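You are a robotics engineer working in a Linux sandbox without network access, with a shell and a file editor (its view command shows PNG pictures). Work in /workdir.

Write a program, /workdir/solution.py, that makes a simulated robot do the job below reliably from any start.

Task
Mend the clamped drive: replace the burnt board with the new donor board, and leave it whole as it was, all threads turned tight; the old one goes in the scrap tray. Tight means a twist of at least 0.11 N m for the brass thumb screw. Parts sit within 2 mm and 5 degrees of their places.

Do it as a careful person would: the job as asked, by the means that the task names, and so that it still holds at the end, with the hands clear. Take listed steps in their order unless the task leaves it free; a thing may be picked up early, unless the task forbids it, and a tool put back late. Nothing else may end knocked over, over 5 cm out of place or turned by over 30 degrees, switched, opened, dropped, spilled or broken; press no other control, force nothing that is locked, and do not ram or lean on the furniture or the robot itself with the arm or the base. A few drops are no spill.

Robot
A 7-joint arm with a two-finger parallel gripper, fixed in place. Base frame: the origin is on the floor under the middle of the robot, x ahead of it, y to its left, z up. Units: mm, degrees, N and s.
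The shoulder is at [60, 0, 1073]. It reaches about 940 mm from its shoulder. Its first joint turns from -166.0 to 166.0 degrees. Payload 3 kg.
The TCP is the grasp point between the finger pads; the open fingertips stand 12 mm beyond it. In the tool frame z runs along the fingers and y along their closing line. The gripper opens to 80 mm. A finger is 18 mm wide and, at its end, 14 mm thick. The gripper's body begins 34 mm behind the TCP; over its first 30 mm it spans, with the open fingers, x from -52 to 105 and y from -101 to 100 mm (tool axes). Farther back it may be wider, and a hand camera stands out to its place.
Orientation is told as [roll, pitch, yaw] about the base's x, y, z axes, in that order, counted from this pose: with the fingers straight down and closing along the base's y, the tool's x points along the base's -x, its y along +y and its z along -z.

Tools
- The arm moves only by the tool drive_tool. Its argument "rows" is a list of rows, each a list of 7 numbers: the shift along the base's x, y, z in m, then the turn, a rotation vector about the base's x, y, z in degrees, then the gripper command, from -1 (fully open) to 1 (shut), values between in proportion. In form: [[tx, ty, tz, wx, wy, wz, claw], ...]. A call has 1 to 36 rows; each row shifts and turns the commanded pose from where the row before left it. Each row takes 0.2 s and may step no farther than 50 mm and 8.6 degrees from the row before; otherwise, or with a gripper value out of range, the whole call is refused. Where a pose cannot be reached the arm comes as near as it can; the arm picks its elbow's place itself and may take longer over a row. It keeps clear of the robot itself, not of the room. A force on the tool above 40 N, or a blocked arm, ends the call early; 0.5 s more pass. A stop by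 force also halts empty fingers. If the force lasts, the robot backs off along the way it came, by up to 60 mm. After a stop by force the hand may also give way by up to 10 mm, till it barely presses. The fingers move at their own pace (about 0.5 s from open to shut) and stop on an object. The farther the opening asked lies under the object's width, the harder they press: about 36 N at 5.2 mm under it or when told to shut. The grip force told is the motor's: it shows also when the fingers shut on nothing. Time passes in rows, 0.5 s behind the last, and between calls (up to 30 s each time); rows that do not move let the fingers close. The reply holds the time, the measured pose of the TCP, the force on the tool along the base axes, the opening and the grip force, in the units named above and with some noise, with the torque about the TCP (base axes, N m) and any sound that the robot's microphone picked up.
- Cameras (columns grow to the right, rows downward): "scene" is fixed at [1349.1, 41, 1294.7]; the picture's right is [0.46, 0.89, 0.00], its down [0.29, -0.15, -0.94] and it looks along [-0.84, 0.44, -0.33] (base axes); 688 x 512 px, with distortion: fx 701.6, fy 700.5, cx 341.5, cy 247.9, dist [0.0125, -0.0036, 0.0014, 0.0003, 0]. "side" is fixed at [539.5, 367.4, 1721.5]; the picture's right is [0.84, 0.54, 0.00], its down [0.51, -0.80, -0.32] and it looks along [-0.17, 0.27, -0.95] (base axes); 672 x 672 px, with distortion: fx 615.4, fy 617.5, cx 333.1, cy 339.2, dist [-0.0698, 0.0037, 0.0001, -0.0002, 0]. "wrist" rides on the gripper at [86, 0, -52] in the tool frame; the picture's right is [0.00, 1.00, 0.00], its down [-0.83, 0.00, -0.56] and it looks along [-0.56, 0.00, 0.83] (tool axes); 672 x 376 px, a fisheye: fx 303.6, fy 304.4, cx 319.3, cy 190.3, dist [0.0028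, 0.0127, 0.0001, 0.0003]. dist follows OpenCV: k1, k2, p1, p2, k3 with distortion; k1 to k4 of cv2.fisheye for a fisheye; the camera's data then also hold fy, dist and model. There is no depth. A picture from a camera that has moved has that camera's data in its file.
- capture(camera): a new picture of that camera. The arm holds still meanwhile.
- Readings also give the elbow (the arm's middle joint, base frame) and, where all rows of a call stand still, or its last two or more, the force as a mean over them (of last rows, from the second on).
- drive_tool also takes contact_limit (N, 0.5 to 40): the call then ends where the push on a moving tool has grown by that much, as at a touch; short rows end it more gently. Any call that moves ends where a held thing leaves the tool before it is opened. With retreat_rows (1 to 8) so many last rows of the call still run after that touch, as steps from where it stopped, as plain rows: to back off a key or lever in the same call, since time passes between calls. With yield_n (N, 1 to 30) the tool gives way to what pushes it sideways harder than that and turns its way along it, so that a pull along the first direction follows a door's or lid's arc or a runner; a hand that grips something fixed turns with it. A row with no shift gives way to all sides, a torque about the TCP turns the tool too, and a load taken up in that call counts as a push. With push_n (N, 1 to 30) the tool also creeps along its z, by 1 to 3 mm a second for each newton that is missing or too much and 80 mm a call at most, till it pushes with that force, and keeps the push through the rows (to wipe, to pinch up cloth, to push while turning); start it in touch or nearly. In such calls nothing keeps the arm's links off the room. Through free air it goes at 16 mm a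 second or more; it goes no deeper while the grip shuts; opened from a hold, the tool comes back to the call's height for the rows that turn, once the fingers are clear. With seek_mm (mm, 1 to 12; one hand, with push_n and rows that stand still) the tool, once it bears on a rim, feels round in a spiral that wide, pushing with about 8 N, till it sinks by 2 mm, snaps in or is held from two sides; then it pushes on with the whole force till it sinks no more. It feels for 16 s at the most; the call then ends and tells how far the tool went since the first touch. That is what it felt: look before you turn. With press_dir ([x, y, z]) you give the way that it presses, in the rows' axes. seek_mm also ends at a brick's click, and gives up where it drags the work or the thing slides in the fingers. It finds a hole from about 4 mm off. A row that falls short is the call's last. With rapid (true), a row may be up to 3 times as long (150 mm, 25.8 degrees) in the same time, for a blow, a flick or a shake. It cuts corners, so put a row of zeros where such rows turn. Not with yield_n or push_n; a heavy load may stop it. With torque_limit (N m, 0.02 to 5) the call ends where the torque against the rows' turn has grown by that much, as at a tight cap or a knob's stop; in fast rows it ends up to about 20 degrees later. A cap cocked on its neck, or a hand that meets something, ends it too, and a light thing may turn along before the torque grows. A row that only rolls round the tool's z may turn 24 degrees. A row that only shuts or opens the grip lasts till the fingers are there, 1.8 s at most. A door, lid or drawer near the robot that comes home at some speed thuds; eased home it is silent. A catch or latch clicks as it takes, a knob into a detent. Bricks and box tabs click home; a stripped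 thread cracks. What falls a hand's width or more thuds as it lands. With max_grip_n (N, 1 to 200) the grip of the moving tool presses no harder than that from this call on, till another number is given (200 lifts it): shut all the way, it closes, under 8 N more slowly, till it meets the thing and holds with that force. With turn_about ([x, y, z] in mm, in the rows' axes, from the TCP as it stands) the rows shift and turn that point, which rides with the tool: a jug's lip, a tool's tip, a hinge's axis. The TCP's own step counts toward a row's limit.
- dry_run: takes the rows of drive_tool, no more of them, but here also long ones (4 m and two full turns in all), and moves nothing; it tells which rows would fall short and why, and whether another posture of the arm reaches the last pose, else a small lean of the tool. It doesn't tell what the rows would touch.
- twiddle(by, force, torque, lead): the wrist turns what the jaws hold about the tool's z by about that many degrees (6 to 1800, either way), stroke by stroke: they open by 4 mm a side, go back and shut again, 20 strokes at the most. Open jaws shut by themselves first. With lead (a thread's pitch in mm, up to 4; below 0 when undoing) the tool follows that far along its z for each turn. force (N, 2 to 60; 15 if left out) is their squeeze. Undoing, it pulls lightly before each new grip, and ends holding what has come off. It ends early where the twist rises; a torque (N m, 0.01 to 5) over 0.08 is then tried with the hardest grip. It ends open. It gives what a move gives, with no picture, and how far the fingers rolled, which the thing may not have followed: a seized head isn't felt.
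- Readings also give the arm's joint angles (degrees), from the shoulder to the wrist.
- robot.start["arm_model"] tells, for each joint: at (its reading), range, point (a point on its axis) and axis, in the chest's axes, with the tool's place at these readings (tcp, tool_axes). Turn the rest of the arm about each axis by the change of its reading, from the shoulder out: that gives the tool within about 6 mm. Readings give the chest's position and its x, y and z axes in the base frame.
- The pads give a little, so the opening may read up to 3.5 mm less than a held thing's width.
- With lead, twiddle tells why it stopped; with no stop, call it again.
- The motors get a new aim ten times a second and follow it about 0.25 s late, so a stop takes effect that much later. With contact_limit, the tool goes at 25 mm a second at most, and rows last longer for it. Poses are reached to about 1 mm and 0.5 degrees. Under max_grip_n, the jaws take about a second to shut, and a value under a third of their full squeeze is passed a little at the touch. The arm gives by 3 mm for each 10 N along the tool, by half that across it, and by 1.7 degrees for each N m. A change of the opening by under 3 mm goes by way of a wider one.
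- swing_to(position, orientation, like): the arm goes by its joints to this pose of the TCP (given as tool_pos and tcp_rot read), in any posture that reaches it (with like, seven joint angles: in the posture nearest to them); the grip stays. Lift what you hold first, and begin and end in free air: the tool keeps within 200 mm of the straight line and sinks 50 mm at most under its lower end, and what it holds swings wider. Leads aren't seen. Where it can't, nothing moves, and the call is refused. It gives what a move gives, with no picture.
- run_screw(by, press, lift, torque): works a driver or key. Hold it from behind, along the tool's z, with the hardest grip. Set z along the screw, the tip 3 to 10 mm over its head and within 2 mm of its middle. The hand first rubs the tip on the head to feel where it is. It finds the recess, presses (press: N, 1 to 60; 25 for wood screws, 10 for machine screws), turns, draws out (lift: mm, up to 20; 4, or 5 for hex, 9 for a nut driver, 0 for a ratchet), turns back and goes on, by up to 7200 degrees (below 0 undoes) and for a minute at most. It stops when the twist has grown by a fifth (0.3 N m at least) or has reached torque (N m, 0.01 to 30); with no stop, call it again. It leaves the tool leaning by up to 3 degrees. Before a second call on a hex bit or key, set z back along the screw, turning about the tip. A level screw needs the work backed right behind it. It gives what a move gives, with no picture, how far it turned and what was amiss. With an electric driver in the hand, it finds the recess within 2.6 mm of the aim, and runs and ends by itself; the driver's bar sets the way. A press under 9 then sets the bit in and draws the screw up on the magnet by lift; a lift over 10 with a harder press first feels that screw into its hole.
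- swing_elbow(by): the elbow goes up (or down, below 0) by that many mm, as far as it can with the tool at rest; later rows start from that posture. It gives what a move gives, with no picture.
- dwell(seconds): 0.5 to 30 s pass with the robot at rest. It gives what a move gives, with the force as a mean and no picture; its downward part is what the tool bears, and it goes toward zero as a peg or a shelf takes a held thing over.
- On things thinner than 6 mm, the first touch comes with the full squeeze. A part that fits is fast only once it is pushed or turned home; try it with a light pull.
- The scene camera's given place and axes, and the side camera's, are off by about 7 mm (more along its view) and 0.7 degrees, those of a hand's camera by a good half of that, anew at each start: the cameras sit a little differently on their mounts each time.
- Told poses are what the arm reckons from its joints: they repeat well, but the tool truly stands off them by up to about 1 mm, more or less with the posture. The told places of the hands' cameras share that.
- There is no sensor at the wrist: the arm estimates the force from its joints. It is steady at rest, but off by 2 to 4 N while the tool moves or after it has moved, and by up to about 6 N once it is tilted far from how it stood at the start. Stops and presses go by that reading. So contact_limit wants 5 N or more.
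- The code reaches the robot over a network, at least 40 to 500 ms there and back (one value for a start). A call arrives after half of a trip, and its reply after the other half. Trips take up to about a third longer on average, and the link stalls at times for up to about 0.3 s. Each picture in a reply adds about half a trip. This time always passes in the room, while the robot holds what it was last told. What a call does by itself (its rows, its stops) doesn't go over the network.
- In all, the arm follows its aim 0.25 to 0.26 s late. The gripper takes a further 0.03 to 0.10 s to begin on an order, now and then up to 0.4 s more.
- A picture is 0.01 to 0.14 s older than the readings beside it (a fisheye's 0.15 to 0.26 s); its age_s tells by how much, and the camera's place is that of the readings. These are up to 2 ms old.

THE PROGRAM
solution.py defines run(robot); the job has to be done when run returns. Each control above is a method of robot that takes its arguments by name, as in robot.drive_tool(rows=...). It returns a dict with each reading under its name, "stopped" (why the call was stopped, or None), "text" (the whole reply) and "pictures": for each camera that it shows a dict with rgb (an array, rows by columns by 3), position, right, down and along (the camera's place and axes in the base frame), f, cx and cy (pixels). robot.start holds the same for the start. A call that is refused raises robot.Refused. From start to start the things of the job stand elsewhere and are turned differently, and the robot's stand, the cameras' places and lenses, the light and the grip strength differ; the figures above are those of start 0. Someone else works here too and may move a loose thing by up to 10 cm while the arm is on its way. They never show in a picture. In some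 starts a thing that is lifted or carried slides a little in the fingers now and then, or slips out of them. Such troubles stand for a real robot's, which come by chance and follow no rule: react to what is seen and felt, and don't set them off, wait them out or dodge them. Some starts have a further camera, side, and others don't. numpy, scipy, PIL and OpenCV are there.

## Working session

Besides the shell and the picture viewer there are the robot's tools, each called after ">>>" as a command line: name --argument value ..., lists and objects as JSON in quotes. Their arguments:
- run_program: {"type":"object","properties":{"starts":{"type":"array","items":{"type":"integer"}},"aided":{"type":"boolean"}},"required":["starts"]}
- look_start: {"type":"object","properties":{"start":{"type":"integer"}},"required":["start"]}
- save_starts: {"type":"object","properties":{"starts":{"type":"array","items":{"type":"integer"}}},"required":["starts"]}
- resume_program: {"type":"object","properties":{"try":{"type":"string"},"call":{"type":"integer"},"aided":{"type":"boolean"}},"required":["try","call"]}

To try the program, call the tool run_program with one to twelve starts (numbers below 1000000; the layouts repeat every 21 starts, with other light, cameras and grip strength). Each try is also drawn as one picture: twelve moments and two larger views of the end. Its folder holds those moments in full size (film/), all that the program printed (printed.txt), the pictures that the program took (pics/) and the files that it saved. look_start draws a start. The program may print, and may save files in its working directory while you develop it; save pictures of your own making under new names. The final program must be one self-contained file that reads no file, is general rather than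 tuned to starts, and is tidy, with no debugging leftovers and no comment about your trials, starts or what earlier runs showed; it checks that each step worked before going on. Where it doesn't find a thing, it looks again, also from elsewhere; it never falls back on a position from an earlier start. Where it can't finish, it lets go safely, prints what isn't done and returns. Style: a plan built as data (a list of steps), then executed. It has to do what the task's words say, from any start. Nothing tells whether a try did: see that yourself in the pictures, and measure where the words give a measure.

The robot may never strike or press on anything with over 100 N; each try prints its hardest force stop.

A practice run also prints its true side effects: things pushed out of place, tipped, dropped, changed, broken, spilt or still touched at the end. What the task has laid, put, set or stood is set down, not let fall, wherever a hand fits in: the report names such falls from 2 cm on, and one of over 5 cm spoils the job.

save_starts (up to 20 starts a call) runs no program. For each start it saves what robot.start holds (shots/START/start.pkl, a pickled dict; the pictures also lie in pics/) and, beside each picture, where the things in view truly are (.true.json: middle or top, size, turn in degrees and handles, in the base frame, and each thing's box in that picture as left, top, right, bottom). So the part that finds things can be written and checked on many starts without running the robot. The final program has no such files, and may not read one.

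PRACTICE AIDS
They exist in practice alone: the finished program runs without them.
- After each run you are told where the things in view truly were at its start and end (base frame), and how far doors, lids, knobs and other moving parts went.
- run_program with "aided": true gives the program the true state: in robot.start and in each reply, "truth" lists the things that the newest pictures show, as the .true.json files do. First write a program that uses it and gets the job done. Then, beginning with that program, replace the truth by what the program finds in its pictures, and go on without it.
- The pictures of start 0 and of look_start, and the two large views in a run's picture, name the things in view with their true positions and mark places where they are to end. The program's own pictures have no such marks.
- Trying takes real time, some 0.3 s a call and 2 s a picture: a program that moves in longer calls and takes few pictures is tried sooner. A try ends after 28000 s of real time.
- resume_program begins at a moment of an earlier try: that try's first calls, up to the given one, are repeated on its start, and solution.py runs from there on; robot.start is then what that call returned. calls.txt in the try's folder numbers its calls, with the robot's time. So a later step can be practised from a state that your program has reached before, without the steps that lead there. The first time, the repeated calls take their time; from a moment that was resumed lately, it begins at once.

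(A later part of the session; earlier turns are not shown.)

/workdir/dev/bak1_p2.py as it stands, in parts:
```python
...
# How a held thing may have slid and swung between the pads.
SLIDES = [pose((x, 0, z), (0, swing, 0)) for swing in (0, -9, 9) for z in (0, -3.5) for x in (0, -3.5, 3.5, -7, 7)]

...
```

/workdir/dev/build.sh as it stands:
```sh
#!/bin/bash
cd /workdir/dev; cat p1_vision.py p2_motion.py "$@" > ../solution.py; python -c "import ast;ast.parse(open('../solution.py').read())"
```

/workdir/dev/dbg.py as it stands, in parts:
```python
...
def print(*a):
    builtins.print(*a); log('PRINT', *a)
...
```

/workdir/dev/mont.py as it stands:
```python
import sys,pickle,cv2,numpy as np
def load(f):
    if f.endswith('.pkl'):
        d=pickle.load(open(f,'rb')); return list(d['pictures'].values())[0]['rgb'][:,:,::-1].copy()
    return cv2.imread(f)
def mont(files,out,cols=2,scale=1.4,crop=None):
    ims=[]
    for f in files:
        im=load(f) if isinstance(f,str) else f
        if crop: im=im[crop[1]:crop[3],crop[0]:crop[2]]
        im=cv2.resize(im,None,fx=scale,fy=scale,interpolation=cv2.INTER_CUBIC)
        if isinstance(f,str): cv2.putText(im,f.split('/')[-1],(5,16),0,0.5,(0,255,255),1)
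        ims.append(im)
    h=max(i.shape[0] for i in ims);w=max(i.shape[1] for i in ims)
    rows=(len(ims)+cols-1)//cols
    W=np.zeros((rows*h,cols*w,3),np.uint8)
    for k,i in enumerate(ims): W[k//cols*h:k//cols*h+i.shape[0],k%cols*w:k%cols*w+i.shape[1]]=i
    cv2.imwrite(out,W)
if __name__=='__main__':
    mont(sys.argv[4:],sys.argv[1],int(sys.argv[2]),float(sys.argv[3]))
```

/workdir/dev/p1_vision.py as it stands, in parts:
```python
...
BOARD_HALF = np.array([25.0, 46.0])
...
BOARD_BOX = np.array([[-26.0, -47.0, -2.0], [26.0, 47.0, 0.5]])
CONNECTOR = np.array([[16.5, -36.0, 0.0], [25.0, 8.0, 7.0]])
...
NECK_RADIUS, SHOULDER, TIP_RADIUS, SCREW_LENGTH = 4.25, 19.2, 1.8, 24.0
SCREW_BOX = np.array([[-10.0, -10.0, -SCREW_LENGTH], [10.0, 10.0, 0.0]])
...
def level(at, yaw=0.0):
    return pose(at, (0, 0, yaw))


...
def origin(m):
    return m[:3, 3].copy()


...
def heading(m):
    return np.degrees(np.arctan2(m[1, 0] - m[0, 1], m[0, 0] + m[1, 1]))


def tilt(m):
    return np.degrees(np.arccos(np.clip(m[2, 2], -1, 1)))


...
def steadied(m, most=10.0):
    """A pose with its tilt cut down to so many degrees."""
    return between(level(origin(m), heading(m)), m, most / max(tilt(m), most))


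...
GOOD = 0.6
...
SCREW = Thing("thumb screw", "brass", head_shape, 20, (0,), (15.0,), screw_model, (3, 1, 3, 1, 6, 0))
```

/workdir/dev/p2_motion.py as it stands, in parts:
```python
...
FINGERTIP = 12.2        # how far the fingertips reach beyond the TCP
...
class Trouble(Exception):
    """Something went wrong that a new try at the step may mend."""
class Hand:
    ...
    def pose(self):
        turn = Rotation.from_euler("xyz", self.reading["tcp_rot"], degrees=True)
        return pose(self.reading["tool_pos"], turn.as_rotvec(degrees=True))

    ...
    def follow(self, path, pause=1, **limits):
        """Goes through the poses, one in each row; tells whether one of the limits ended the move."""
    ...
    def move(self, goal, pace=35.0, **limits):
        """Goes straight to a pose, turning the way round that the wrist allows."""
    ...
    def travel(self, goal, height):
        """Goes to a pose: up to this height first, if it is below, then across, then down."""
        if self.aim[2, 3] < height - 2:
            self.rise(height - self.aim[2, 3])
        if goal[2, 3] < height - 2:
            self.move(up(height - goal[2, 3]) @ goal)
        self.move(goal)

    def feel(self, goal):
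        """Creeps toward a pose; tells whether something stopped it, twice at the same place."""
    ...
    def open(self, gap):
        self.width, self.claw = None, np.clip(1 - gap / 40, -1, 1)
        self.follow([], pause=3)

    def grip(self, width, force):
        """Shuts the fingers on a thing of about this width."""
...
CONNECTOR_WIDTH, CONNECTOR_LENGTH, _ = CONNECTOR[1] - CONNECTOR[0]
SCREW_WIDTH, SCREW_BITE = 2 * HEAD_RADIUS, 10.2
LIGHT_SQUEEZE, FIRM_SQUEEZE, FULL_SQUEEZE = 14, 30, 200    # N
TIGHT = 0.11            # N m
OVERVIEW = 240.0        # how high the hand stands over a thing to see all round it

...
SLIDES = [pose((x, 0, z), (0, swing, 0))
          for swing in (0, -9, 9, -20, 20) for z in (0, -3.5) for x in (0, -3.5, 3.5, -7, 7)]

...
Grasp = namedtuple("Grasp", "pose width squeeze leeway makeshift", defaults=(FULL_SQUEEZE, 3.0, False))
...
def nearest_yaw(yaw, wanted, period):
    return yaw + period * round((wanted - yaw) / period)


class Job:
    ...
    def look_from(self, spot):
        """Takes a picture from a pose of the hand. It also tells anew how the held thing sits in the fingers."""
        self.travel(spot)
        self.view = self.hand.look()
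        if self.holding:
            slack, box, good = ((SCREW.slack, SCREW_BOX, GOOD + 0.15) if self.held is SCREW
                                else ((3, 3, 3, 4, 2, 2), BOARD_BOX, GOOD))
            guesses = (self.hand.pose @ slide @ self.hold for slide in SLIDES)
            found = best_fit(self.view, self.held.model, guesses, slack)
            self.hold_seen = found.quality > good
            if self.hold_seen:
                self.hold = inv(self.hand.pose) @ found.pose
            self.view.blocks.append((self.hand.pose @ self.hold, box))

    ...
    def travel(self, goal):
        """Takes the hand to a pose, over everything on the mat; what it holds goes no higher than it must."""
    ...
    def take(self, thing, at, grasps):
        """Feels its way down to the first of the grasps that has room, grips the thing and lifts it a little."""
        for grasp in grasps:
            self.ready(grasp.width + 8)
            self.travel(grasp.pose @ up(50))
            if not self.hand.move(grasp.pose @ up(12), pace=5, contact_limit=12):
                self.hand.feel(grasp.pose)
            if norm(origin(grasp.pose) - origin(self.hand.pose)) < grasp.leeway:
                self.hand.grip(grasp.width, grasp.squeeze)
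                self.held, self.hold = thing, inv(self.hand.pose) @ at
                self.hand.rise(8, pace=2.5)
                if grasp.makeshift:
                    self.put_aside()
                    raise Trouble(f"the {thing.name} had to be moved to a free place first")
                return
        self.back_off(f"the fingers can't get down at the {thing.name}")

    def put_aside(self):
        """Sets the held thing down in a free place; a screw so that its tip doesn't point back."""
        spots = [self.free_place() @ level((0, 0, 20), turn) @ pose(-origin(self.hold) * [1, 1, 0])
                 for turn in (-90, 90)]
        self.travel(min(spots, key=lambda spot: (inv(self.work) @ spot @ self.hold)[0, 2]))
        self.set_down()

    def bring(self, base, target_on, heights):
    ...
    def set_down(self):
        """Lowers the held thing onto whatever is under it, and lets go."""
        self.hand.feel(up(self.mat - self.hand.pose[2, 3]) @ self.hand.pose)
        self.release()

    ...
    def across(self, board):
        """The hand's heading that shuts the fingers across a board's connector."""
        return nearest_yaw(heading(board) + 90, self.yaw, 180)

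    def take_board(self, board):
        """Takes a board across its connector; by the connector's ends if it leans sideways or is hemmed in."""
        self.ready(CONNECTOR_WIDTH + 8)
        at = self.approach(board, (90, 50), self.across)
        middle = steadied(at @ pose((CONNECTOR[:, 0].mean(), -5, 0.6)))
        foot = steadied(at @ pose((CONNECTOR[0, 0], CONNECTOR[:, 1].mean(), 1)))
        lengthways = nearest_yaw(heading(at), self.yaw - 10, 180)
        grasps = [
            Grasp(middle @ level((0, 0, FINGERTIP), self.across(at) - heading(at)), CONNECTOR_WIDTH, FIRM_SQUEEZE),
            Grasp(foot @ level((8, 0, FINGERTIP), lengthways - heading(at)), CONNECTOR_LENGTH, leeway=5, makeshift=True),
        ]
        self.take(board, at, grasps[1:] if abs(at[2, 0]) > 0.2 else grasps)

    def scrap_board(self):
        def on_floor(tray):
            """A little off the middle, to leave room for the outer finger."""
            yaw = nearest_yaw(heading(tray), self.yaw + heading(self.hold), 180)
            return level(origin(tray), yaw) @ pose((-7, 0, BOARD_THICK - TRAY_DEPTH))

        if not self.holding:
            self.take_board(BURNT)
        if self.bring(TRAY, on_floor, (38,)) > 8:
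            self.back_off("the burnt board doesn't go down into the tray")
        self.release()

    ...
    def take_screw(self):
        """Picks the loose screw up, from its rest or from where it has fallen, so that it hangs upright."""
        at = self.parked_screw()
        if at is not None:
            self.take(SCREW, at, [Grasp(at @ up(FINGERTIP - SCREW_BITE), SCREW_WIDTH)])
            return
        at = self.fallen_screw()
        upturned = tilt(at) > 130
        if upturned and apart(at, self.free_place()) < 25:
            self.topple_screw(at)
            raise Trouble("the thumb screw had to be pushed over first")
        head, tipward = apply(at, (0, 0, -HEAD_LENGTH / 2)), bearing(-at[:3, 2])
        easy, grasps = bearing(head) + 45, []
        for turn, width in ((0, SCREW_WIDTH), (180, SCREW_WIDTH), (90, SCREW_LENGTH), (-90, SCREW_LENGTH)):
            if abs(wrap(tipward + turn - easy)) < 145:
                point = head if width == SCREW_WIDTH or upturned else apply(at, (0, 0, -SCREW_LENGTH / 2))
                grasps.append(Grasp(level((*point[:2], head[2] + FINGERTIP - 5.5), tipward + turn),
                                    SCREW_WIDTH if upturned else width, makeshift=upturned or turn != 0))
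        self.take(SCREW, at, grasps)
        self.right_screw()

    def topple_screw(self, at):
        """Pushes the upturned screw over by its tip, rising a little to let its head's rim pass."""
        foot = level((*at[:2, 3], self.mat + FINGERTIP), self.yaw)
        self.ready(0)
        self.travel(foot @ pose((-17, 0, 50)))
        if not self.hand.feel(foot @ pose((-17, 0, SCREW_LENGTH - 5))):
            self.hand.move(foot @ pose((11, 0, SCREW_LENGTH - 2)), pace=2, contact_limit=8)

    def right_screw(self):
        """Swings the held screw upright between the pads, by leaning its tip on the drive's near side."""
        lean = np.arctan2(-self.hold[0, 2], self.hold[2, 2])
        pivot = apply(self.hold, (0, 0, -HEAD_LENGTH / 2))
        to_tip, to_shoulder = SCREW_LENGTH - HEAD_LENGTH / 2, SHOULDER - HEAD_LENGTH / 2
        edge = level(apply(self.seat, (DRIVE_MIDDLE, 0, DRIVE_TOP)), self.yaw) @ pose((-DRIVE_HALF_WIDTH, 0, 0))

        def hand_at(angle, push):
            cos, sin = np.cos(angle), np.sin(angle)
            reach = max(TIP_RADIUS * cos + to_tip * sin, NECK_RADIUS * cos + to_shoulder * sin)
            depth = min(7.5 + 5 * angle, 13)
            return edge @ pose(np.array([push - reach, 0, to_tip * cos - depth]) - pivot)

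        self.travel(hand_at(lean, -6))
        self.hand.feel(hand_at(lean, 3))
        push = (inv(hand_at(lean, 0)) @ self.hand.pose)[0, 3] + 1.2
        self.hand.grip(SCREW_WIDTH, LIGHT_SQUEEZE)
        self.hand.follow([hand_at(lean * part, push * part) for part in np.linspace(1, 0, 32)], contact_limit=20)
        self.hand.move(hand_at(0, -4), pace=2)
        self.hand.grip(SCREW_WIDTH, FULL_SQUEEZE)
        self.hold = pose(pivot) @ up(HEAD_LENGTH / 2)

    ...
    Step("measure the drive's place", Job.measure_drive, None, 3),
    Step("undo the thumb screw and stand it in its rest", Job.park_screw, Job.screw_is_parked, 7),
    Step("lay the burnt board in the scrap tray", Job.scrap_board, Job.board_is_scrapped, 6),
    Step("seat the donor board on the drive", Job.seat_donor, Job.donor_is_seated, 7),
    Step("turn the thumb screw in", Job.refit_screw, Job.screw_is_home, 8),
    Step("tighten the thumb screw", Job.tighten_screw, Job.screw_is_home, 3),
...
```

```bash
cd /workdir/dev; S='s/<park_screw//; s/<take_screw//; s/stopped in row/row/; s/: the force on the tool changed.*//; s/ Mz [-0-9.]*//; s/ drive / /'; echo 21; grep -E "FALLEN|take<" ../runs/031_start21/log.txt | head -22 | grep -v "ready" | sed "$S" | cut -c1-170; echo 22;  grep -E "FALLEN|topple|take<|PRINT" ../runs/031_start22/log.txt | grep -v "ready" | head -42 | sed "$S" | cut -c1-170
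```

```text
21
      FALLEN 3 [315.52 558.1  761.3 ] q0.89 [319.93 560.04 760.49] y-159.8 t93.1 axis -160 true [321.0, 560.0, 761.0] y111 t90
 49 take t194 [313.9, 558.0, 831.8] [0.3, 0.2, 20.0] g 25.6 F [1.3, -0.3, -0.6]  
 50 take t195 [313.1, 557.3, 817.3] [0.3, 0.2, 20.1] g 25.6 F [0.4, 0.7, -0.1]  
 51 take t197 [313.9, 557.6, 793.2] [-0.1, 0.2, 20.1] g 25.6 F [0.7, -0.5, 2.0] row 8
 53 take t204 [313.6, 557.0, 830.8] [0.1, -0.2, -159.7] g 25.6 F [2.0, -0.9, 0.1]  
 54 take t205 [313.3, 557.4, 817.0] [0.1, -0.2, -159.8] g 25.6 F [1.4, -0.5, 1.6]  
 55 take t207 [313.5, 557.7, 793.5] [0.0, -0.2, -159.8] g 25.6 F [0.5, -1.1, 3.4] row 7
 58 take t213 [321.2, 560.1, 831.2] [0.0, 0.1, 110.2] g 31.6 F [0.2, 0.4, -1.4]  
 59 take t214 [319.9, 559.7, 816.6] [0.0, 0.1, 110.3] g 31.6 F [1.3, 0.1, -0.2]  
 60 take t217 [320.2, 559.9, 778.9] [0.0, 0.1, 110.3] g 31.6 F [0.7, 0.5, -0.4]  
 61 feel<take t219 [320.8, 560.2, 771.3] [-0.1, 0.1, 110.3] g 31.6 F [1.5, 0.2, 0.4] row 7
 62 feel<take t220 [320.6, 560.1, 771.3] [0.0, 0.1, 110.3] g 31.6 F [1.3, 0.6, 0.2] row 3
 63 rise<back_off<take t222 [320.5, 559.7, 779.2] [0.0, 0.1, 110.3] g 31.6 F [2.0, 0.8, -0.3]  
      FALLEN 3 [315.61 557.91 762.84] q0.89 [319.81 560.08 760.62] y-159.2 t92.5 axis -159 true [321.0, 560.0, 761.0] y111 t90
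 83 take t249 [312.9, 556.6, 831.7] [0.0, 0.1, 20.8] g 25.6 F [2.2, -1.3, 0.3]  
 84 take t250 [313.1, 557.0, 817.7] [0.0, 0.1, 21.0] g 25.6 F [1.4, -1.9, 0.7]  
 85 take t252 [313.2, 557.3, 793.0] [0.1, 0.1, 21.0] g 25.2 F [0.9, -1.6, 2.7] row 8
22
PRINT Trying to undo the thumb screw and stand it in its rest: injected slip.
      FALLEN 3 [399.87 519.5  762.46] q0.89 [400.16 519.68 767.4 ] y18.1 t173.8 axis -162 true [400.0, 522.0, 766.0] y149 t154
 49 take t208 [399.8, 519.4, 832.9] [0.1, 0.0, 18.1] g 25.6 F [1.5, 0.4, 0.5]  
 50 take t209 [399.4, 519.7, 817.2] [0.1, 0.0, 18.1] g 25.6 F [1.6, 0.6, 1.7]  
 51 take t212 [400.0, 519.9, 779.1] [0.1, 0.0, 18.1] g 25.6 F [0.8, 1.5, 2.4]  
 52 feel<take t214 [399.6, 519.9, 770.5] [0.0, 0.0, 18.1] g 25.6 F [-0.2, 0.0, 2.2] row 8
 53 feel<take t216 [399.6, 520.0, 770.5] [0.0, 0.0, 18.1] g 25.6 F [0.3, 1.7, 0.7] row 3
 55 take t223 [399.6, 519.3, 832.4] [0.0, 0.2, -161.7] g 25.6 F [1.4, -0.7, 2.2]  
 56 take t224 [399.3, 520.2, 817.0] [0.1, -0.1, -161.9] g 25.6 F [0.2, -0.1, 0.2]  
 57 take t227 [400.0, 520.2, 779.3] [0.1, 0.0, -161.9] g 25.6 F [0.7, 0.1, 0.5]  
 58 feel<take t230 [399.6, 520.2, 770.5] [0.1, -0.1, -161.9] g 25.6 F [0.5, 0.6, 1.9] row 8
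 59 feel<take t231 [399.6, 520.2, 770.5] [0.1, -0.1, -161.9] g 25.6 F [0.5, 1.4, 1.4] row 3
 61 take t236 [399.7, 518.9, 832.5] [0.2, 0.1, 108.1] g 25.6 F [1.4, 1.0, 2.3]  
 62 take t237 [400.0, 519.3, 816.7] [0.2, 0.1, 108.2] g 25.6 F [2.3, 1.6, 0.8]  
 63 take t240 [399.0, 519.3, 779.5] [-0.2, 0.1, 108.2] g 25.6 F [0.0, -0.8, 0.0]  
 64 feel<take t242 [400.0, 519.5, 770.5] [-0.2, 0.1, 108.2] g 25.6 F [3.0, -0.7, 0.1] row 8
 65 feel<take t244 [400.0, 519.5, 770.5] [-0.2, 0.1, 108.2] g 25.6 F [2.4, 0.1, -0.2] row 3
 66 rise<back_off<take t246 [399.7, 519.4, 778.4] [-0.2, 0.1, 108.2] g 25.6 F [1.4, 0.7, 1.4]  
PRINT Trying to undo the thumb screw and stand it in its rest: the fingers can't get down at the thumb screw.
      FALLEN 3 [399.61 519.56 762.3 ] q0.90 [400.62 521.18 767.43] y66.7 t162.2 axis -113 true [400.0, 522.0, 766.0] y150 t154
 86 take t276 [400.9, 519.8, 833.1] [-0.1, -0.2, 66.8] g 25.6 F [1.1, 0.8, 2.4]  
 87 take t277 [400.3, 519.3, 817.7] [-0.1, -0.1, 67.0] g 25.6 F [2.1, 2.0, 1.2]  
 88 take t280 [399.8, 519.5, 778.8] [-0.1, -0.1, 67.0] g 25.6 F [-0.1, 0.9, 2.4]  
 89 feel<take t282 [399.7, 519.5, 766.7] [0.2, 0.1, 66.6] g 25.6 F [2.0, -1.5, 0.0]  
 90 grip<take t285 [399.7, 519.4, 766.7] [0.2, 0.1, 66.6] g 16.8 F [1.7, -1.7, 1.1]  
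 91 rise<take t287 [399.7, 519.2, 774.7] [0.2, 0.1, 66.6] g 16.8 F [-0.3, 0.8, 0.3]  
 92 rise<put_aside<take t288 [399.6, 519.2, 808.7] [0.2, 0.1, 66.6] g 16.8 F [-0.3, 2.0, -0.2]  
 93 put_aside<take t291 [467.1, 515.6, 807.9] [0.0, -0.3, 0.5] g 16.8 F [1.0, 1.1, 2.5]  
 94 feel<set_down<put_aside<take t296 [467.3, 515.4, 766.8] [0.0, -0.3, 0.5] g 16.8 F [-0.2, 2.0, 3.4] row 22
 95 feel<set_down<put_aside<take t298 [467.3, 515.4, 766.8] [0.0, -0.3, 0.5] g 16.8 F [0.6, 1.5, 3.7] row 3
 96 open<release<set_down<put_aside<take t300 [467.4, 515.4, 766.8] [0.0, -0.3, 0.5] g 26.8 F [1.0, 1.6, 2.9]  
 97 release<set_down<put_aside<take t301 [467.7, 515.5, 791.5] [0.0, -0.3, 0.5] g 26.8 F [1.0, 0.8, 0.8]  
PRINT Trying to undo the thumb screw and stand it in its rest: the thumb screw had to be moved to a free place first.
      FALLEN 3 [464.45 515.15 761.24] q0.85 [463.98 515.27 765.29] y21.8 t178.3 axis 22 true [464.0, 515.0, 764.0] y82 t180
117 topple_screw t333 [464.6, 498.2, 832.4] [0.1, -0.2, 89.9] g 0.0 F [2.1, 0.8, 0.9]  
118 topple_screw t334 [464.2, 498.4, 814.4] [0.1, -0.2, 90.0] g 0.0 F [1.4, 1.1, 2.0]  
119 feel<topple_screw t338 [464.2, 498.3, 784.1] [0.1, -0.2, 90.0] g 0.0 F [1.7, 2.4, 2.6]  
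120 topple_screw t342 [464.4, 527.0, 787.2] [0.1, -0.2, 90.0] g 0.0 F [0.7, -0.4, 3.1]  
PRINT Trying to undo the thumb screw and stand it in its rest: the thumb screw had to be pushed over first.
      FALLEN 3 [464.41 515.31 760.  ] q0.86 [464.93 514.68 765.4 ] y-46.7 t170.8 axis 133 true [464.0, 515.0, 764.0] y82 t180
140 topple_screw t372 [462.8, 498.9, 832.6] [0.1, 0.0, 90.2] g 0.0 F [2.4, 1.1, 2.6]  
141 topple_screw t374 [462.8, 499.2, 814.4] [0.1, 0.0, 90.3] g 0.0 F [1.6, 0.8, 2.4]  
```

```bash
cd /workdir/dev; S='s/<park_screw//; s/<take_screw//; s/<scrap_board//; s/stopped in row/row/; s/: the force on the tool changed.*//; s/ Mz [-0-9.]*//; s/ drive / /'; echo 24; sed -n '/INJECT burnt/,$p' ../runs/031_start24/log.txt | grep -E "SEES|take<" | head -12 | grep -v "ready" | sed "$S" | cut -c1-170; echo 27;  grep -E "FALLEN|right_s|take<|PRINT|HOLD|BRING" ../runs/031_start27/log.txt | grep -v "ready" | sed -n '3,52p' | sed "$S" | cut -c1-170
```

```text
24
      SEES burnt board False q0.40  true [488.0, 680.0, 773.0] y0 t47 0.8s
      SEES burnt board False q0.06  true [488.0, 680.0, 773.0] y0 t47 0.8s
      SEES burnt board False q0.12  true [488.0, 680.0, 773.0] y0 t47 0.8s
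      SEES burnt board False q0.23  true [488.0, 680.0, 773.0] y0 t47 0.8s
      SEES burnt board False q0.17  true [488.0, 680.0, 773.0] y0 t47 0.8s
      SEES burnt board False q0.04  true [488.0, 680.0, 773.0] y0 t47 0.8s
      SEES burnt board False q0.19  true [488.0, 680.0, 773.0] y0 t47 0.6s
      SEES burnt board True q0.64 [488.86 680.09 772.73] y0.3 t40.9 true [488.0, 680.0, 773.0] y0 t47 0.8s
      SEES burnt board True q0.98 [487.31 679.72 772.96] y0.3 t45.9 true [488.0, 680.0, 773.0] y0 t47 0.0s
      SEES burnt board True q0.86 [487.76 679.69 773.67] y0.2 t46.1 true [488.0, 680.0, 773.0] y0 t47 0.0s
27
      FALLEN 3 [360.78 531.77 764.68] q0.89 [363.49 528.4  761.28] y124.1 t83.6 axis 124 true [363.0, 527.0, 761.0] y-147 t90
 61 take t231 [359.4, 533.9, 833.5] [0.1, -0.2, 124.1] g 25.9 F [0.9, 1.5, -0.3]  
 62 take t233 [359.1, 534.3, 818.7] [0.1, -0.1, 124.2] g 25.9 F [0.8, 1.4, 0.3]  
 63 take t236 [359.6, 534.1, 781.1] [0.0, 0.1, 123.8] g 25.9 F [0.6, -0.9, 0.5]  
 64 feel<take t238 [359.5, 534.1, 769.2] [0.0, 0.2, 123.8] g 25.9 F [0.8, 0.1, 1.1]  
 65 grip<take t241 [359.6, 534.0, 769.3] [0.0, 0.2, 123.8] g 16.6 F [0.9, 0.2, 1.4]  
 66 rise<take t243 [359.8, 534.6, 777.0] [0.0, 0.1, 123.8] g 16.6 F [-0.3, 0.8, 0.5]  
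 67 rise<put_aside<take t244 [359.4, 533.9, 809.2] [0.0, 0.2, 123.8] g 16.6 F [-0.3, 0.4, -1.3]  
 68 put_aside<take t247 [471.1, 514.9, 809.0] [0.0, 0.1, 180.0] g 16.6 F [1.3, 0.1, 0.6]  
 70 open<feel<set_down<put_aside<take t253 [470.4, 515.4, 783.0] [0.0, 0.1, 179.8] g 26.9 F [0.5, 1.0, -0.7]  
 70 feel<set_down<put_aside<take t253 [470.4, 515.4, 783.0] [0.0, 0.1, 179.8] g 26.9 F [0.5, 1.0, -0.7]  
PRINT Trying to undo the thumb screw and stand it in its rest: it slipped out of the fingers.
      FALLEN 3 [473.2  508.78 764.73] q0.86 [477.65 509.53 761.62] y-179.3 t86.7 axis -179 true [477.0, 509.0, 761.0] y-90 t90
 90 take t288 [470.0, 508.5, 832.9] [0.3, 0.0, 0.7] g 25.9 F [0.9, 2.0, -0.4]  
 91 take t290 [470.2, 508.8, 818.3] [0.3, 0.0, 0.8] g 25.9 F [0.1, 1.2, 0.0]  
 92 take t293 [470.5, 509.0, 781.3] [0.3, 0.0, 0.8] g 25.9 F [1.2, 1.2, 1.7]  
 93 feel<take t295 [470.3, 508.8, 768.7] [0.3, 0.0, 0.8] g 25.9 F [-0.3, 0.8, 1.0]  
 94 grip<take t298 [470.4, 508.8, 768.8] [0.3, 0.0, 0.8] g 16.6 F [0.3, 1.1, 1.0]  
 95 rise<take t300 [470.1, 508.4, 777.0] [0.3, 0.0, 0.8] g 16.6 F [-0.1, 1.0, -1.3]  
 96 rise<right_screw t301 [470.3, 509.0, 810.1] [0.0, -0.1, 0.8] g 16.6 F [1.0, 0.6, -1.8]  
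 97 right_screw t305 [398.9, 559.6, 809.7] [0.1, -0.1, 89.6] g 16.6 F [-0.1, 0.7, 0.8]  
 98 right_screw t306 [398.4, 559.2, 778.5] [0.0, -0.2, 89.6] g 16.6 F [0.4, 0.1, -0.5]  
 99 feel<right_screw t308 [398.6, 564.5, 778.5] [0.1, -0.1, 89.6] g 16.6 F [-0.1, -0.5, -0.7] row 6
100 feel<right_screw t310 [398.9, 564.5, 778.3] [0.1, -0.1, 89.6] g 16.6 F [-0.7, -0.3, -0.5] row 3
101 grip<right_screw t312 [398.9, 564.5, 778.2] [0.1, -0.1, 89.6] g 17.3 F [-0.6, 0.7, -0.8]  
102 right_screw t319 [398.1, 578.6, 801.1] [0.1, 0.1, 89.5] g 17.3 F [1.9, -3.7, -0.4]  
103 right_screw t321 [397.6, 578.4, 801.9] [0.1, 0.1, 90.0] g 17.3 F [1.6, -0.4, -1.2]  
104 grip<right_screw t323 [397.7, 578.3, 801.9] [0.1, 0.1, 90.0] g 16.6 F [1.9, 0.3, -1.1]  
      HOLD thumb screw True q0.76 [-8.21 -0.16 -1.7 ] [  0.07 -31.5   -0.23] at [381.76 488.06 800.27] y89.8 t31.5 true [381.0, 489.0, 798.0] y23 t26
      HOLD thumb screw True q0.96 [-7.45 -0.06 -1.5 ] [  0.06 -21.67  -0.37] at [381.69 488.53 798.68] y89.7 t9.7 true [381.0, 490.0, 796.0] y25 t6
      HOLD thumb screw True q0.82 [-7.86 -0.07 -1.2 ] [  0.05 -21.45  -0.48] at [381.26 489.6  784.49] y89.9 t0.3 true [380.0, 491.0, 782.0] y25 t4
      BRING 6.36 true [381.0, 492.0, 778.0] y25 t4
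PRINT Trying to undo the thumb screw and stand it in its rest: the screw's tip misses the hole of its rest.
      HOLD thumb screw True q0.77 [-7.58 -0.08 -1.37] [  0.05 -21.28  -0.64] at [380.83 489.87 797.75] y89.4 t0.2 true [380.0, 492.0, 795.0] y25 t4
      HOLD thumb screw True q0.82 [-7.6  -0.11 -1.41] [  0.05 -21.42  -0.62] at [381.21 490.63 782.85] y89.8 t0.1 true [380.0, 492.0, 780.0] y25 t4
      BRING 5.85 true [380.0, 492.0, 778.0] y25 t4
PRINT Trying to undo the thumb screw and stand it in its rest: the screw's tip misses the hole of its rest.
      HOLD thumb screw True q0.80 [-7.51 -0.06 -1.44] [  0.06 -21.57  -0.89] at [380.92 490.46 798.44] y89.4 t0.2 true [380.0, 492.0, 796.0] y25 t4
      HOLD thumb screw True q0.80 [-7.85 -0.04 -1.24] [  0.07 -22.06  -0.92] at [381.4  490.02 783.95] y89.9 t0.4 true [380.0, 492.0, 781.0] y25 t4
      BRING 6.31 true [380.0, 492.0, 778.0] y25 t3
PRINT Trying to undo the thumb screw and stand it in its rest: the screw's tip misses the hole of its rest.
      HOLD thumb screw True q0.83 [-7.81 -0.09 -1.21] [  0.41 -21.29  -1.16] at [381.35 490.02 798.24] y89.7 t0.9 true [380.0, 492.0, 796.0] y25 t3
      HOLD thumb screw True q0.80 [-6.08  0.01 -3.87] [  0.9  -51.52  -1.66] at [381.39 497.53 781.93] y89.4 t30.5 true [380.0, 493.0, 781.0] y25 t5
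      HOLD thumb screw True q0.81 [-8.37 -0.08 -1.54] [  0.3  -31.57  -0.92] at [382.31 486.81 786.67] y89.7 t19.7 true [381.0, 486.0, 784.0] y23 t26
      HOLD thumb screw True q0.84 [-6.84 -0.05 -2.97] [  0.72 -47.05  -1.45] at [382.7  492.78 817.96] y89.5 t47.3 true [381.0, 490.0, 815.0] y23 t26
      HOLD thumb screw True q0.81 [-7.22  0.   -3.05] [  0.74 -53.87  -2.27] at [382.2  492.1  783.08] y89.5 t7.0 true [381.0, 487.0, 783.0] y24 t21
      HOLD thumb screw True q0.86 [-3.14 -0.1  -3.96] [  0.84 -55.16  -2.62] at [382.5  497.48 817.98] y89.2 t55.1 true [381.0, 492.0, 814.0] y22 t23
      HOLD thumb screw True q0.83 [-1.46  0.   -4.93] [  0.69 -53.38  -2.9 ] at [381.5  490.66 780.69] y89.6 t1.8 true [381.0, 485.0, 785.0] y20 t32
      HOLD thumb screw True q0.81 [-2.01 -0.03 -4.45] [  0.6  -52.22  -2.77] at [382.17 498.32 817.58] y89.0 t52.1 true [381.0, 492.0, 815.0] y22 t23
      HOLD thumb screw True q0.81 [-2.11 -0.   -4.44] [  0.71 -53.51  -3.2 ] at [381.81 491.47 782.26] y89.6 t1.4 true [381.0, 486.0, 786.0] y21 t29
```

```bash
cd /workdir/dev; S='s/<park_screw//; s/<take_screw//; s/<scrap_board//; s/stopped in row/row/; s/: the force on the tool changed.*//; s/ Mz [-0-9.]*//; s/ drive / /'; sed -n '/INJECT burnt/,$p' ../runs/031_start24/log.txt | grep -E "LOOK|take<" | sed -n '8,18p' | sed "$S" | cut -c1-170; grep -E "INJECT|FALLEN|PRINT|open<" ../runs/031_start27/log.txt | head -8 | sed "$S" | cut -c1-200; ls ../runs/031_start24/snap_1[01]*; python - <<'E'
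import glob
from mont import mont
f=sorted(glob.glob('/workdir/runs/031_start24/snap_*.pkl'))
mont([f[-2],f[-1]],'/workdir/pics/m.png',2,1.2)
E
```

```text
109 LOOK look_from<find<approach<take_board
111 LOOK look_from<approach<take_board
113 LOOK look_from<approach<take_board
114 rise<ready<take<take_board t291 [485.8, 680.3, 831.3] [-0.1, -0.1, 90.1] g 16.8 F [0.3, 1.5, -0.9]  
115 open<ready<take<take_board t293 [485.7, 680.3, 831.4] [-0.1, -0.1, 90.1] g 51.8 F [-0.2, 0.9, -0.9]  
116 take<take_board t294 [490.1, 676.8, 831.6] [0.2, 1.3, 76.4] g 51.8 F [-1.5, 0.7, 0.0]  
117 take<take_board t295 [489.3, 675.1, 831.4] [0.3, 1.7, 72.8] g 51.8 F [1.5, 0.5, -1.6]  
118 take<take_board t296 [491.2, 667.1, 820.8] [-0.2, 3.3, 55.8] g 51.8 F [0.3, 1.9, 0.7]  
119 feel<take<take_board t298 [490.7, 665.3, 816.8] [-0.2, 3.6, 52.3] g 51.8 F [1.4, 0.9, -0.7]  
120 rise<back_off<take<take_board t299 [490.3, 664.4, 825.6] [-0.2, 3.6, 52.3] g 51.8 F [-0.8, 2.2, -0.8]  
124 LOOK look_from<approach<take_board
 13 open<measure_drive t24 [446.9, 636.0, 833.0] [-0.2, 0.3, 89.4] g 62.1 F [0.1, -0.9, 0.3]  
 18 open<ready<screw_height t34 [446.1, 635.5, 835.2] [-0.1, -0.1, 89.8] g 33.9 F [1.5, -0.4, -1.2]  
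      INJECT thumb screw 0.16
PRINT Trying to undo the thumb screw and stand it in its rest: injected slip.
 31 open<ready<screw_height t178 [428.6, 592.4, 833.1] [-0.4, 0.2, -90.5] g 33.6 F [1.1, 0.9, -0.7]  
 41 open<look_from<bring t200 [381.0, 491.0, 823.8] [-0.1, 0.1, 89.7] g 26.9 F [1.7, 0.8, -0.2]  
PRINT Trying to undo the thumb screw and stand it in its rest: it slipped out of the fingers.
 43 open<ready<screw_height t204 [380.9, 491.3, 832.8] [-0.1, 0.1, 89.7] g 33.9 F [1.5, 0.7, 0.0]  
../runs/031_start24/snap_101.pkl
../runs/031_start24/snap_103.pkl
../runs/031_start24/snap_105.pkl
../runs/031_start24/snap_107.pkl
../runs/031_start24/snap_109.pkl
../runs/031_start24/snap_111.pkl
../runs/031_start24/snap_113.pkl
```

View /workdir/pics/m.png

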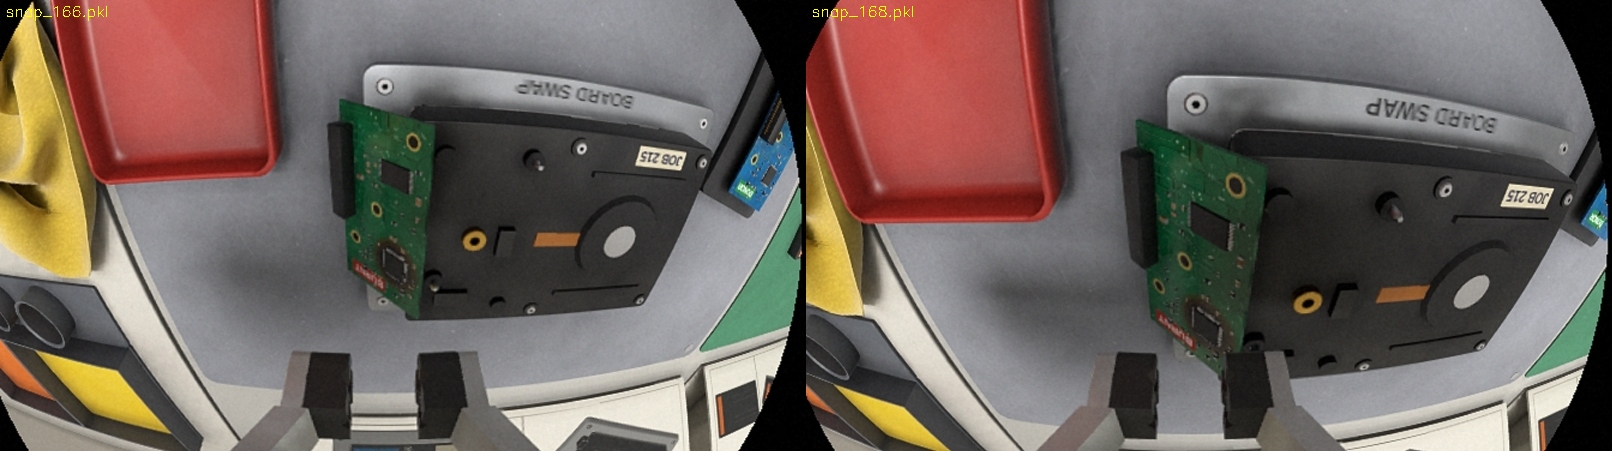

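```bash
cd /workdir/dev; S='s/<park_screw//; s/<take_screw//; s/<scrap_board//; s/stopped in row/row/; s/ Mz [-0-9.]*//; s/ drive / /'; sed -n '/INJECT/,$p' ../runs/031_start27/log.txt | head -24 | sed "$S" | cut -c1-200; grep -E "^ *(6[89]|70) " ../runs/031_start27/log.txt | cut -c1-250
```

```text
      INJECT thumb screw 0.16
 29 look_from<bring t175 [428.5, 591.5, 823.2] [-0.4, 0.2, -90.5] g 28.8 F [0.8, 1.1, -0.1]  
PRINT Trying to undo the thumb screw and stand it in its rest: injected slip.
 30 rise<ready<screw_height t177 [428.6, 592.4, 833.0] [-0.4, 0.2, -90.5] g 28.8 F [0.9, 0.9, -0.9]  
 31 open<ready<screw_height t178 [428.6, 592.4, 833.1] [-0.4, 0.2, -90.5] g 33.6 F [1.1, 0.9, -0.7]  
 32 look_from<screw_height t184 [447.0, 633.6, 832.9] [0.1, -0.1, 89.6] g 33.6 F [0.5, 0.8, -1.1]  
 33 look_from<screw_height t186 [447.2, 633.3, 829.8] [0.1, -0.1, 89.7] g 33.6 F [-0.1, 1.3, -0.6]  
 34 LOOK look_from<screw_height
      MARK_DRIVE [ 0.52 -0.31 -0.  ]
      SCREW_HEIGHT 2.3057475262490925 true [447.0, 633.0, 797.0] y177 t0
 35 reach_round_screw<undo_screw t188 [447.8, 633.4, 812.6] [0.1, -0.1, 89.7] g 33.6 F [1.1, 0.5, -0.9]  
 36 grip<undo_screw t191 [448.1, 633.4, 812.7] [0.0, -0.1, 89.7] g 16.6 F [2.2, 0.9, -0.4]  
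 37 rise<lifts_out<undo_screw t193 [447.5, 633.1, 816.5] [0.1, -0.1, 89.7] g 16.6 F [0.0, 1.1, -0.4]  
 38 grip<undo_screw t195 [447.5, 633.1, 816.4] [0.1, -0.1, 89.7] g 16.6 F [0.1, 1.2, -0.4]  
 39 rise<look_from<bring t197 [447.8, 633.8, 823.6] [0.1, -0.1, 89.7] g 16.6 F [1.1, 0.3, -0.5]  
 41 open<look_from<bring t200 [381.0, 491.0, 823.8] [-0.1, 0.1, 89.7] g 26.9 F [1.7, 0.8, -0.2]  
 41 look_from<bring t200 [381.0, 491.0, 823.8] [-0.1, 0.1, 89.7] g 26.9 F [1.7, 0.8, -0.2]  
PRINT Trying to undo the thumb screw and stand it in its rest: it slipped out of the fingers.
 42 rise<ready<screw_height t202 [380.9, 491.3, 832.7] [-0.1, 0.1, 89.7] g 26.9 F [1.7, 0.8, 0.1]  
 43 open<ready<screw_height t204 [380.9, 491.3, 832.8] [-0.1, 0.1, 89.7] g 33.9 F [1.5, 0.7, 0.0]  
 44 look_from<screw_height t206 [447.2, 633.4, 832.7] [0.0, 0.2, 89.8] g 33.9 F [1.1, -0.1, 0.0]  
 45 look_from<screw_height t207 [447.6, 633.3, 830.3] [-0.1, 0.1, 89.7] g 33.9 F [0.8, 0.6, 0.3]  
 46 LOOK look_from<screw_height
      MARK_DRIVE [ 0.46 -0.18 -0.  ]
 68 drive put_aside<take<take_screw<park_screw t247 [471.1, 514.9, 809.0] [0.0, 0.1, 180.0] g 16.6 F [1.3, 0.1, 0.6] Mz 0.03  
 70 drive open<feel<set_down<put_aside<take<take_screw<park_screw t253 [470.4, 515.4, 783.0] [0.0, 0.1, 179.8] g 26.9 F [0.5, 1.0, -0.7] Mz 0.1  
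 70 drive feel<set_down<put_aside<take<take_screw<park_screw t253 [470.4, 515.4, 783.0] [0.0, 0.1, 179.8] g 26.9 F [0.5, 1.0, -0.7] Mz 0.1  
```

```bash
cd /workdir/dev; python - <<'E'
def sub(s, a, b):
    assert s.count(a) == 1, (s.count(a), a)
    return s.replace(a, b)
def cut(s, a, b, new):
    i = s.index(a); j = s.index(b, i); return s[:i] + new + s[j:]
p = open('p2_motion.py').read()
p = cut(p, "        middle = steadied(at @ pose((CONN", "    def scrap_board", '''        middle = steadied(at @ pose((CONNECTOR[:, 0].mean(), -5, 0.6)))
        proper = Grasp(middle @ level((0, 0, FINGERTIP), self.across(at) - heading(at)), CONNECTOR_WIDTH, FIRM_SQUEEZE)
        lean = np.degrees(np.arctan2(at[2, 0], at[2, 2]))    # above 0 where the connector is uppermost
        inner = CONNECTOR[0, 0] - 0.1 * lean                 # where the fingers' inner edges come down
        foot = steadied(at @ pose((inner, CONNECTOR[:, 1].mean(), 0), (0, lean, 0)))
        height = FINGERTIP + 0.8 + max(0, (BOARD_HALF[0] - inner) * at[2, 0])
        turn = nearest_yaw(heading(foot), self.yaw - 10, 180) - heading(foot)
        by_ends = Grasp(foot @ level((8.5, 0, height), turn), CONNECTOR_LENGTH, makeshift=True)
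        self.take(board, at, [proper, by_ends] if abs(lean) < 12 else [by_ends])

''')
p = sub(p, "SCREW_WIDTH if upturned else width, makeshift=upturned or turn != 0))", "SCREW_WIDTH if upturned else width, leeway=4.7, makeshift=upturned or turn != 0))")
p = cut(p, "        if not self.hand.feel(foot @ pose((-17", "    def right_screw", '''        if not self.hand.feel(foot @ pose((-17, 0, SCREW_LENGTH - 5))):
            self.hand.move(foot @ pose((19, 0, SCREW_LENGTH - 2.5)), pace=15)

''')
p = cut(p, "        def hand_at(angle, push):", "        self.hand.grip(SCREW_WIDTH, FULL_SQUEEZE)\n        self.hold = pose(pivot)", '''        first = min(lean, np.radians(66))    # the hand leans by the rest, so that the tip points below level

        def hand_at(part, push):
            cos, sin = np.cos(part * first), np.sin(part * first)
            reach = max(TIP_RADIUS * cos + to_tip * sin, NECK_RADIUS * cos + to_shoulder * sin)
            height = to_tip * cos - 7.5 - 4 * part * first
            return edge @ pose((push - reach, 0, height), (0, part * np.degrees(lean - first), 0)) @ pose(-pivot)

        self.travel(hand_at(1, -6))
        self.hand.feel(hand_at(1, 3))
        push = origin(inv(edge) @ self.hand.pose)[0] - origin(inv(edge) @ hand_at(1, 0))[0]
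        self.hand.grip(SCREW_WIDTH, LIGHT_SQUEEZE)
        self.hand.follow([hand_at(part, part * push) for part in np.linspace(1, 0, 32)], contact_limit=20)
        self.hand.move(hand_at(0, -4), pace=2)
''')
p = sub(p, '''            slack, box, good = ((SCREW.slack, SCREW_BOX, GOOD + 0.15) if self.held is SCREW
                                else ((3, 3, 3, 4, 2, 2), BOARD_BOX, GOOD))
''', '''            slack, box, good = ((SCREW.slack, SCREW_BOX, GOOD + 0.15) if self.held is SCREW
                                else ((3, 3, 3, 4, 2, 2), BOARD_BOX, GOOD))
''')
p = sub(p, "self.hold_seen = found.quality > good\n", "self.hold_seen = found.quality > good and tilt(inv(self.hand.pose) @ found.pose) < MOST_SWING\n")
p = sub(p, "OVERVIEW = 240.0 ", "MOST_SWING = 16.0       # a thing that hangs more askew in the fingers is taken up anew\nOVERVIEW = 240.0 ")
p = sub(p, "for swing in (0, -9, 9, -20, 20)", "for swing in (0, -9, 9)")
p = sub(p, '''        self.set_down()
        raise Trouble(f"the load can't be lined up with the {base.name}")''', '''        self.put_aside()
        raise Trouble(f"what is held can't be lined up with the {base.name}")''')
p = sub(p, "Job.screw_is_parked, 7", "Job.screw_is_parked, 12")
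p = sub(p, "Job.board_is_scrapped, 6", "Job.board_is_scrapped, 10")
p = sub(p, "Job.donor_is_seated, 7", "Job.donor_is_seated, 10")
p = sub(p, "Job.screw_is_home, 8", "Job.screw_is_home, 12")
open('p2_motion.py', 'w').write(p)
E
./build.sh dbg.py inject.py; grep -h "HOLD" ../runs/0{15,18,19,20,21,22}_*/log.txt | python -c "
import sys,re
import numpy as np
rows={}
for l in sys.stdin:
    m=re.match(r'\s*HOLD (\w+ \w+) (\w+) q([\d.]+) \[(.*?)\] \[(.*?)\]',l)
    if m: rows.setdefault(m[1],[]).append([float(m[3])]+[float(x) for x in m[4].split()]+[float(x) for x in m[5].split()])
np.set_printoptions(precision=2,suppress=True,linewidth=150)
for k,v in rows.items():
    v=np.array(v); print(k,len(v)); print(np.percentile(v,[0,5,50,95,100],axis=0))
"
```

```text
thumb screw 16
[[ 0.89 -2.36 -0.46 -2.94 -0.07 -2.15 -0.3 ]
 [ 0.89 -2.12 -0.44 -2.92 -0.07 -1.86 -0.26]
 [ 0.94 -0.13 -0.08 -2.72  0.   -0.15  0.01]
 [ 0.98  1.08  0.   -2.23  0.06  0.46  0.29]
 [ 0.98  1.15  0.01 -2.07  0.06  0.55  0.33]]
burnt board 4
[[  0.91   4.88  20.11 -14.29 -90.4   -0.66   0.32]
 [  0.92   4.89  20.15 -14.18 -90.37  -0.56   0.32]
 [  0.98   5.13  20.4  -13.23 -90.19   0.4    0.34]
 [  1.     5.44  20.46 -12.87 -90.09   0.91   0.5 ]
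 [  1.     5.46  20.47 -12.86 -90.07   0.94   0.52]]
donor board 8
[[  0.93   4.49  20.1  -15.37 -90.15  -2.3    0.28]
 [  0.93   4.49  20.1  -15.34 -90.13  -2.27   0.29]
 [  0.98   4.92  20.2  -12.84 -90.09   0.94   0.4 ]
 [  1.     5.24  20.46 -12.68 -89.86   1.78   0.66]
 [  1.     5.25  20.46 -12.65 -89.86   1.82   0.67]]
```

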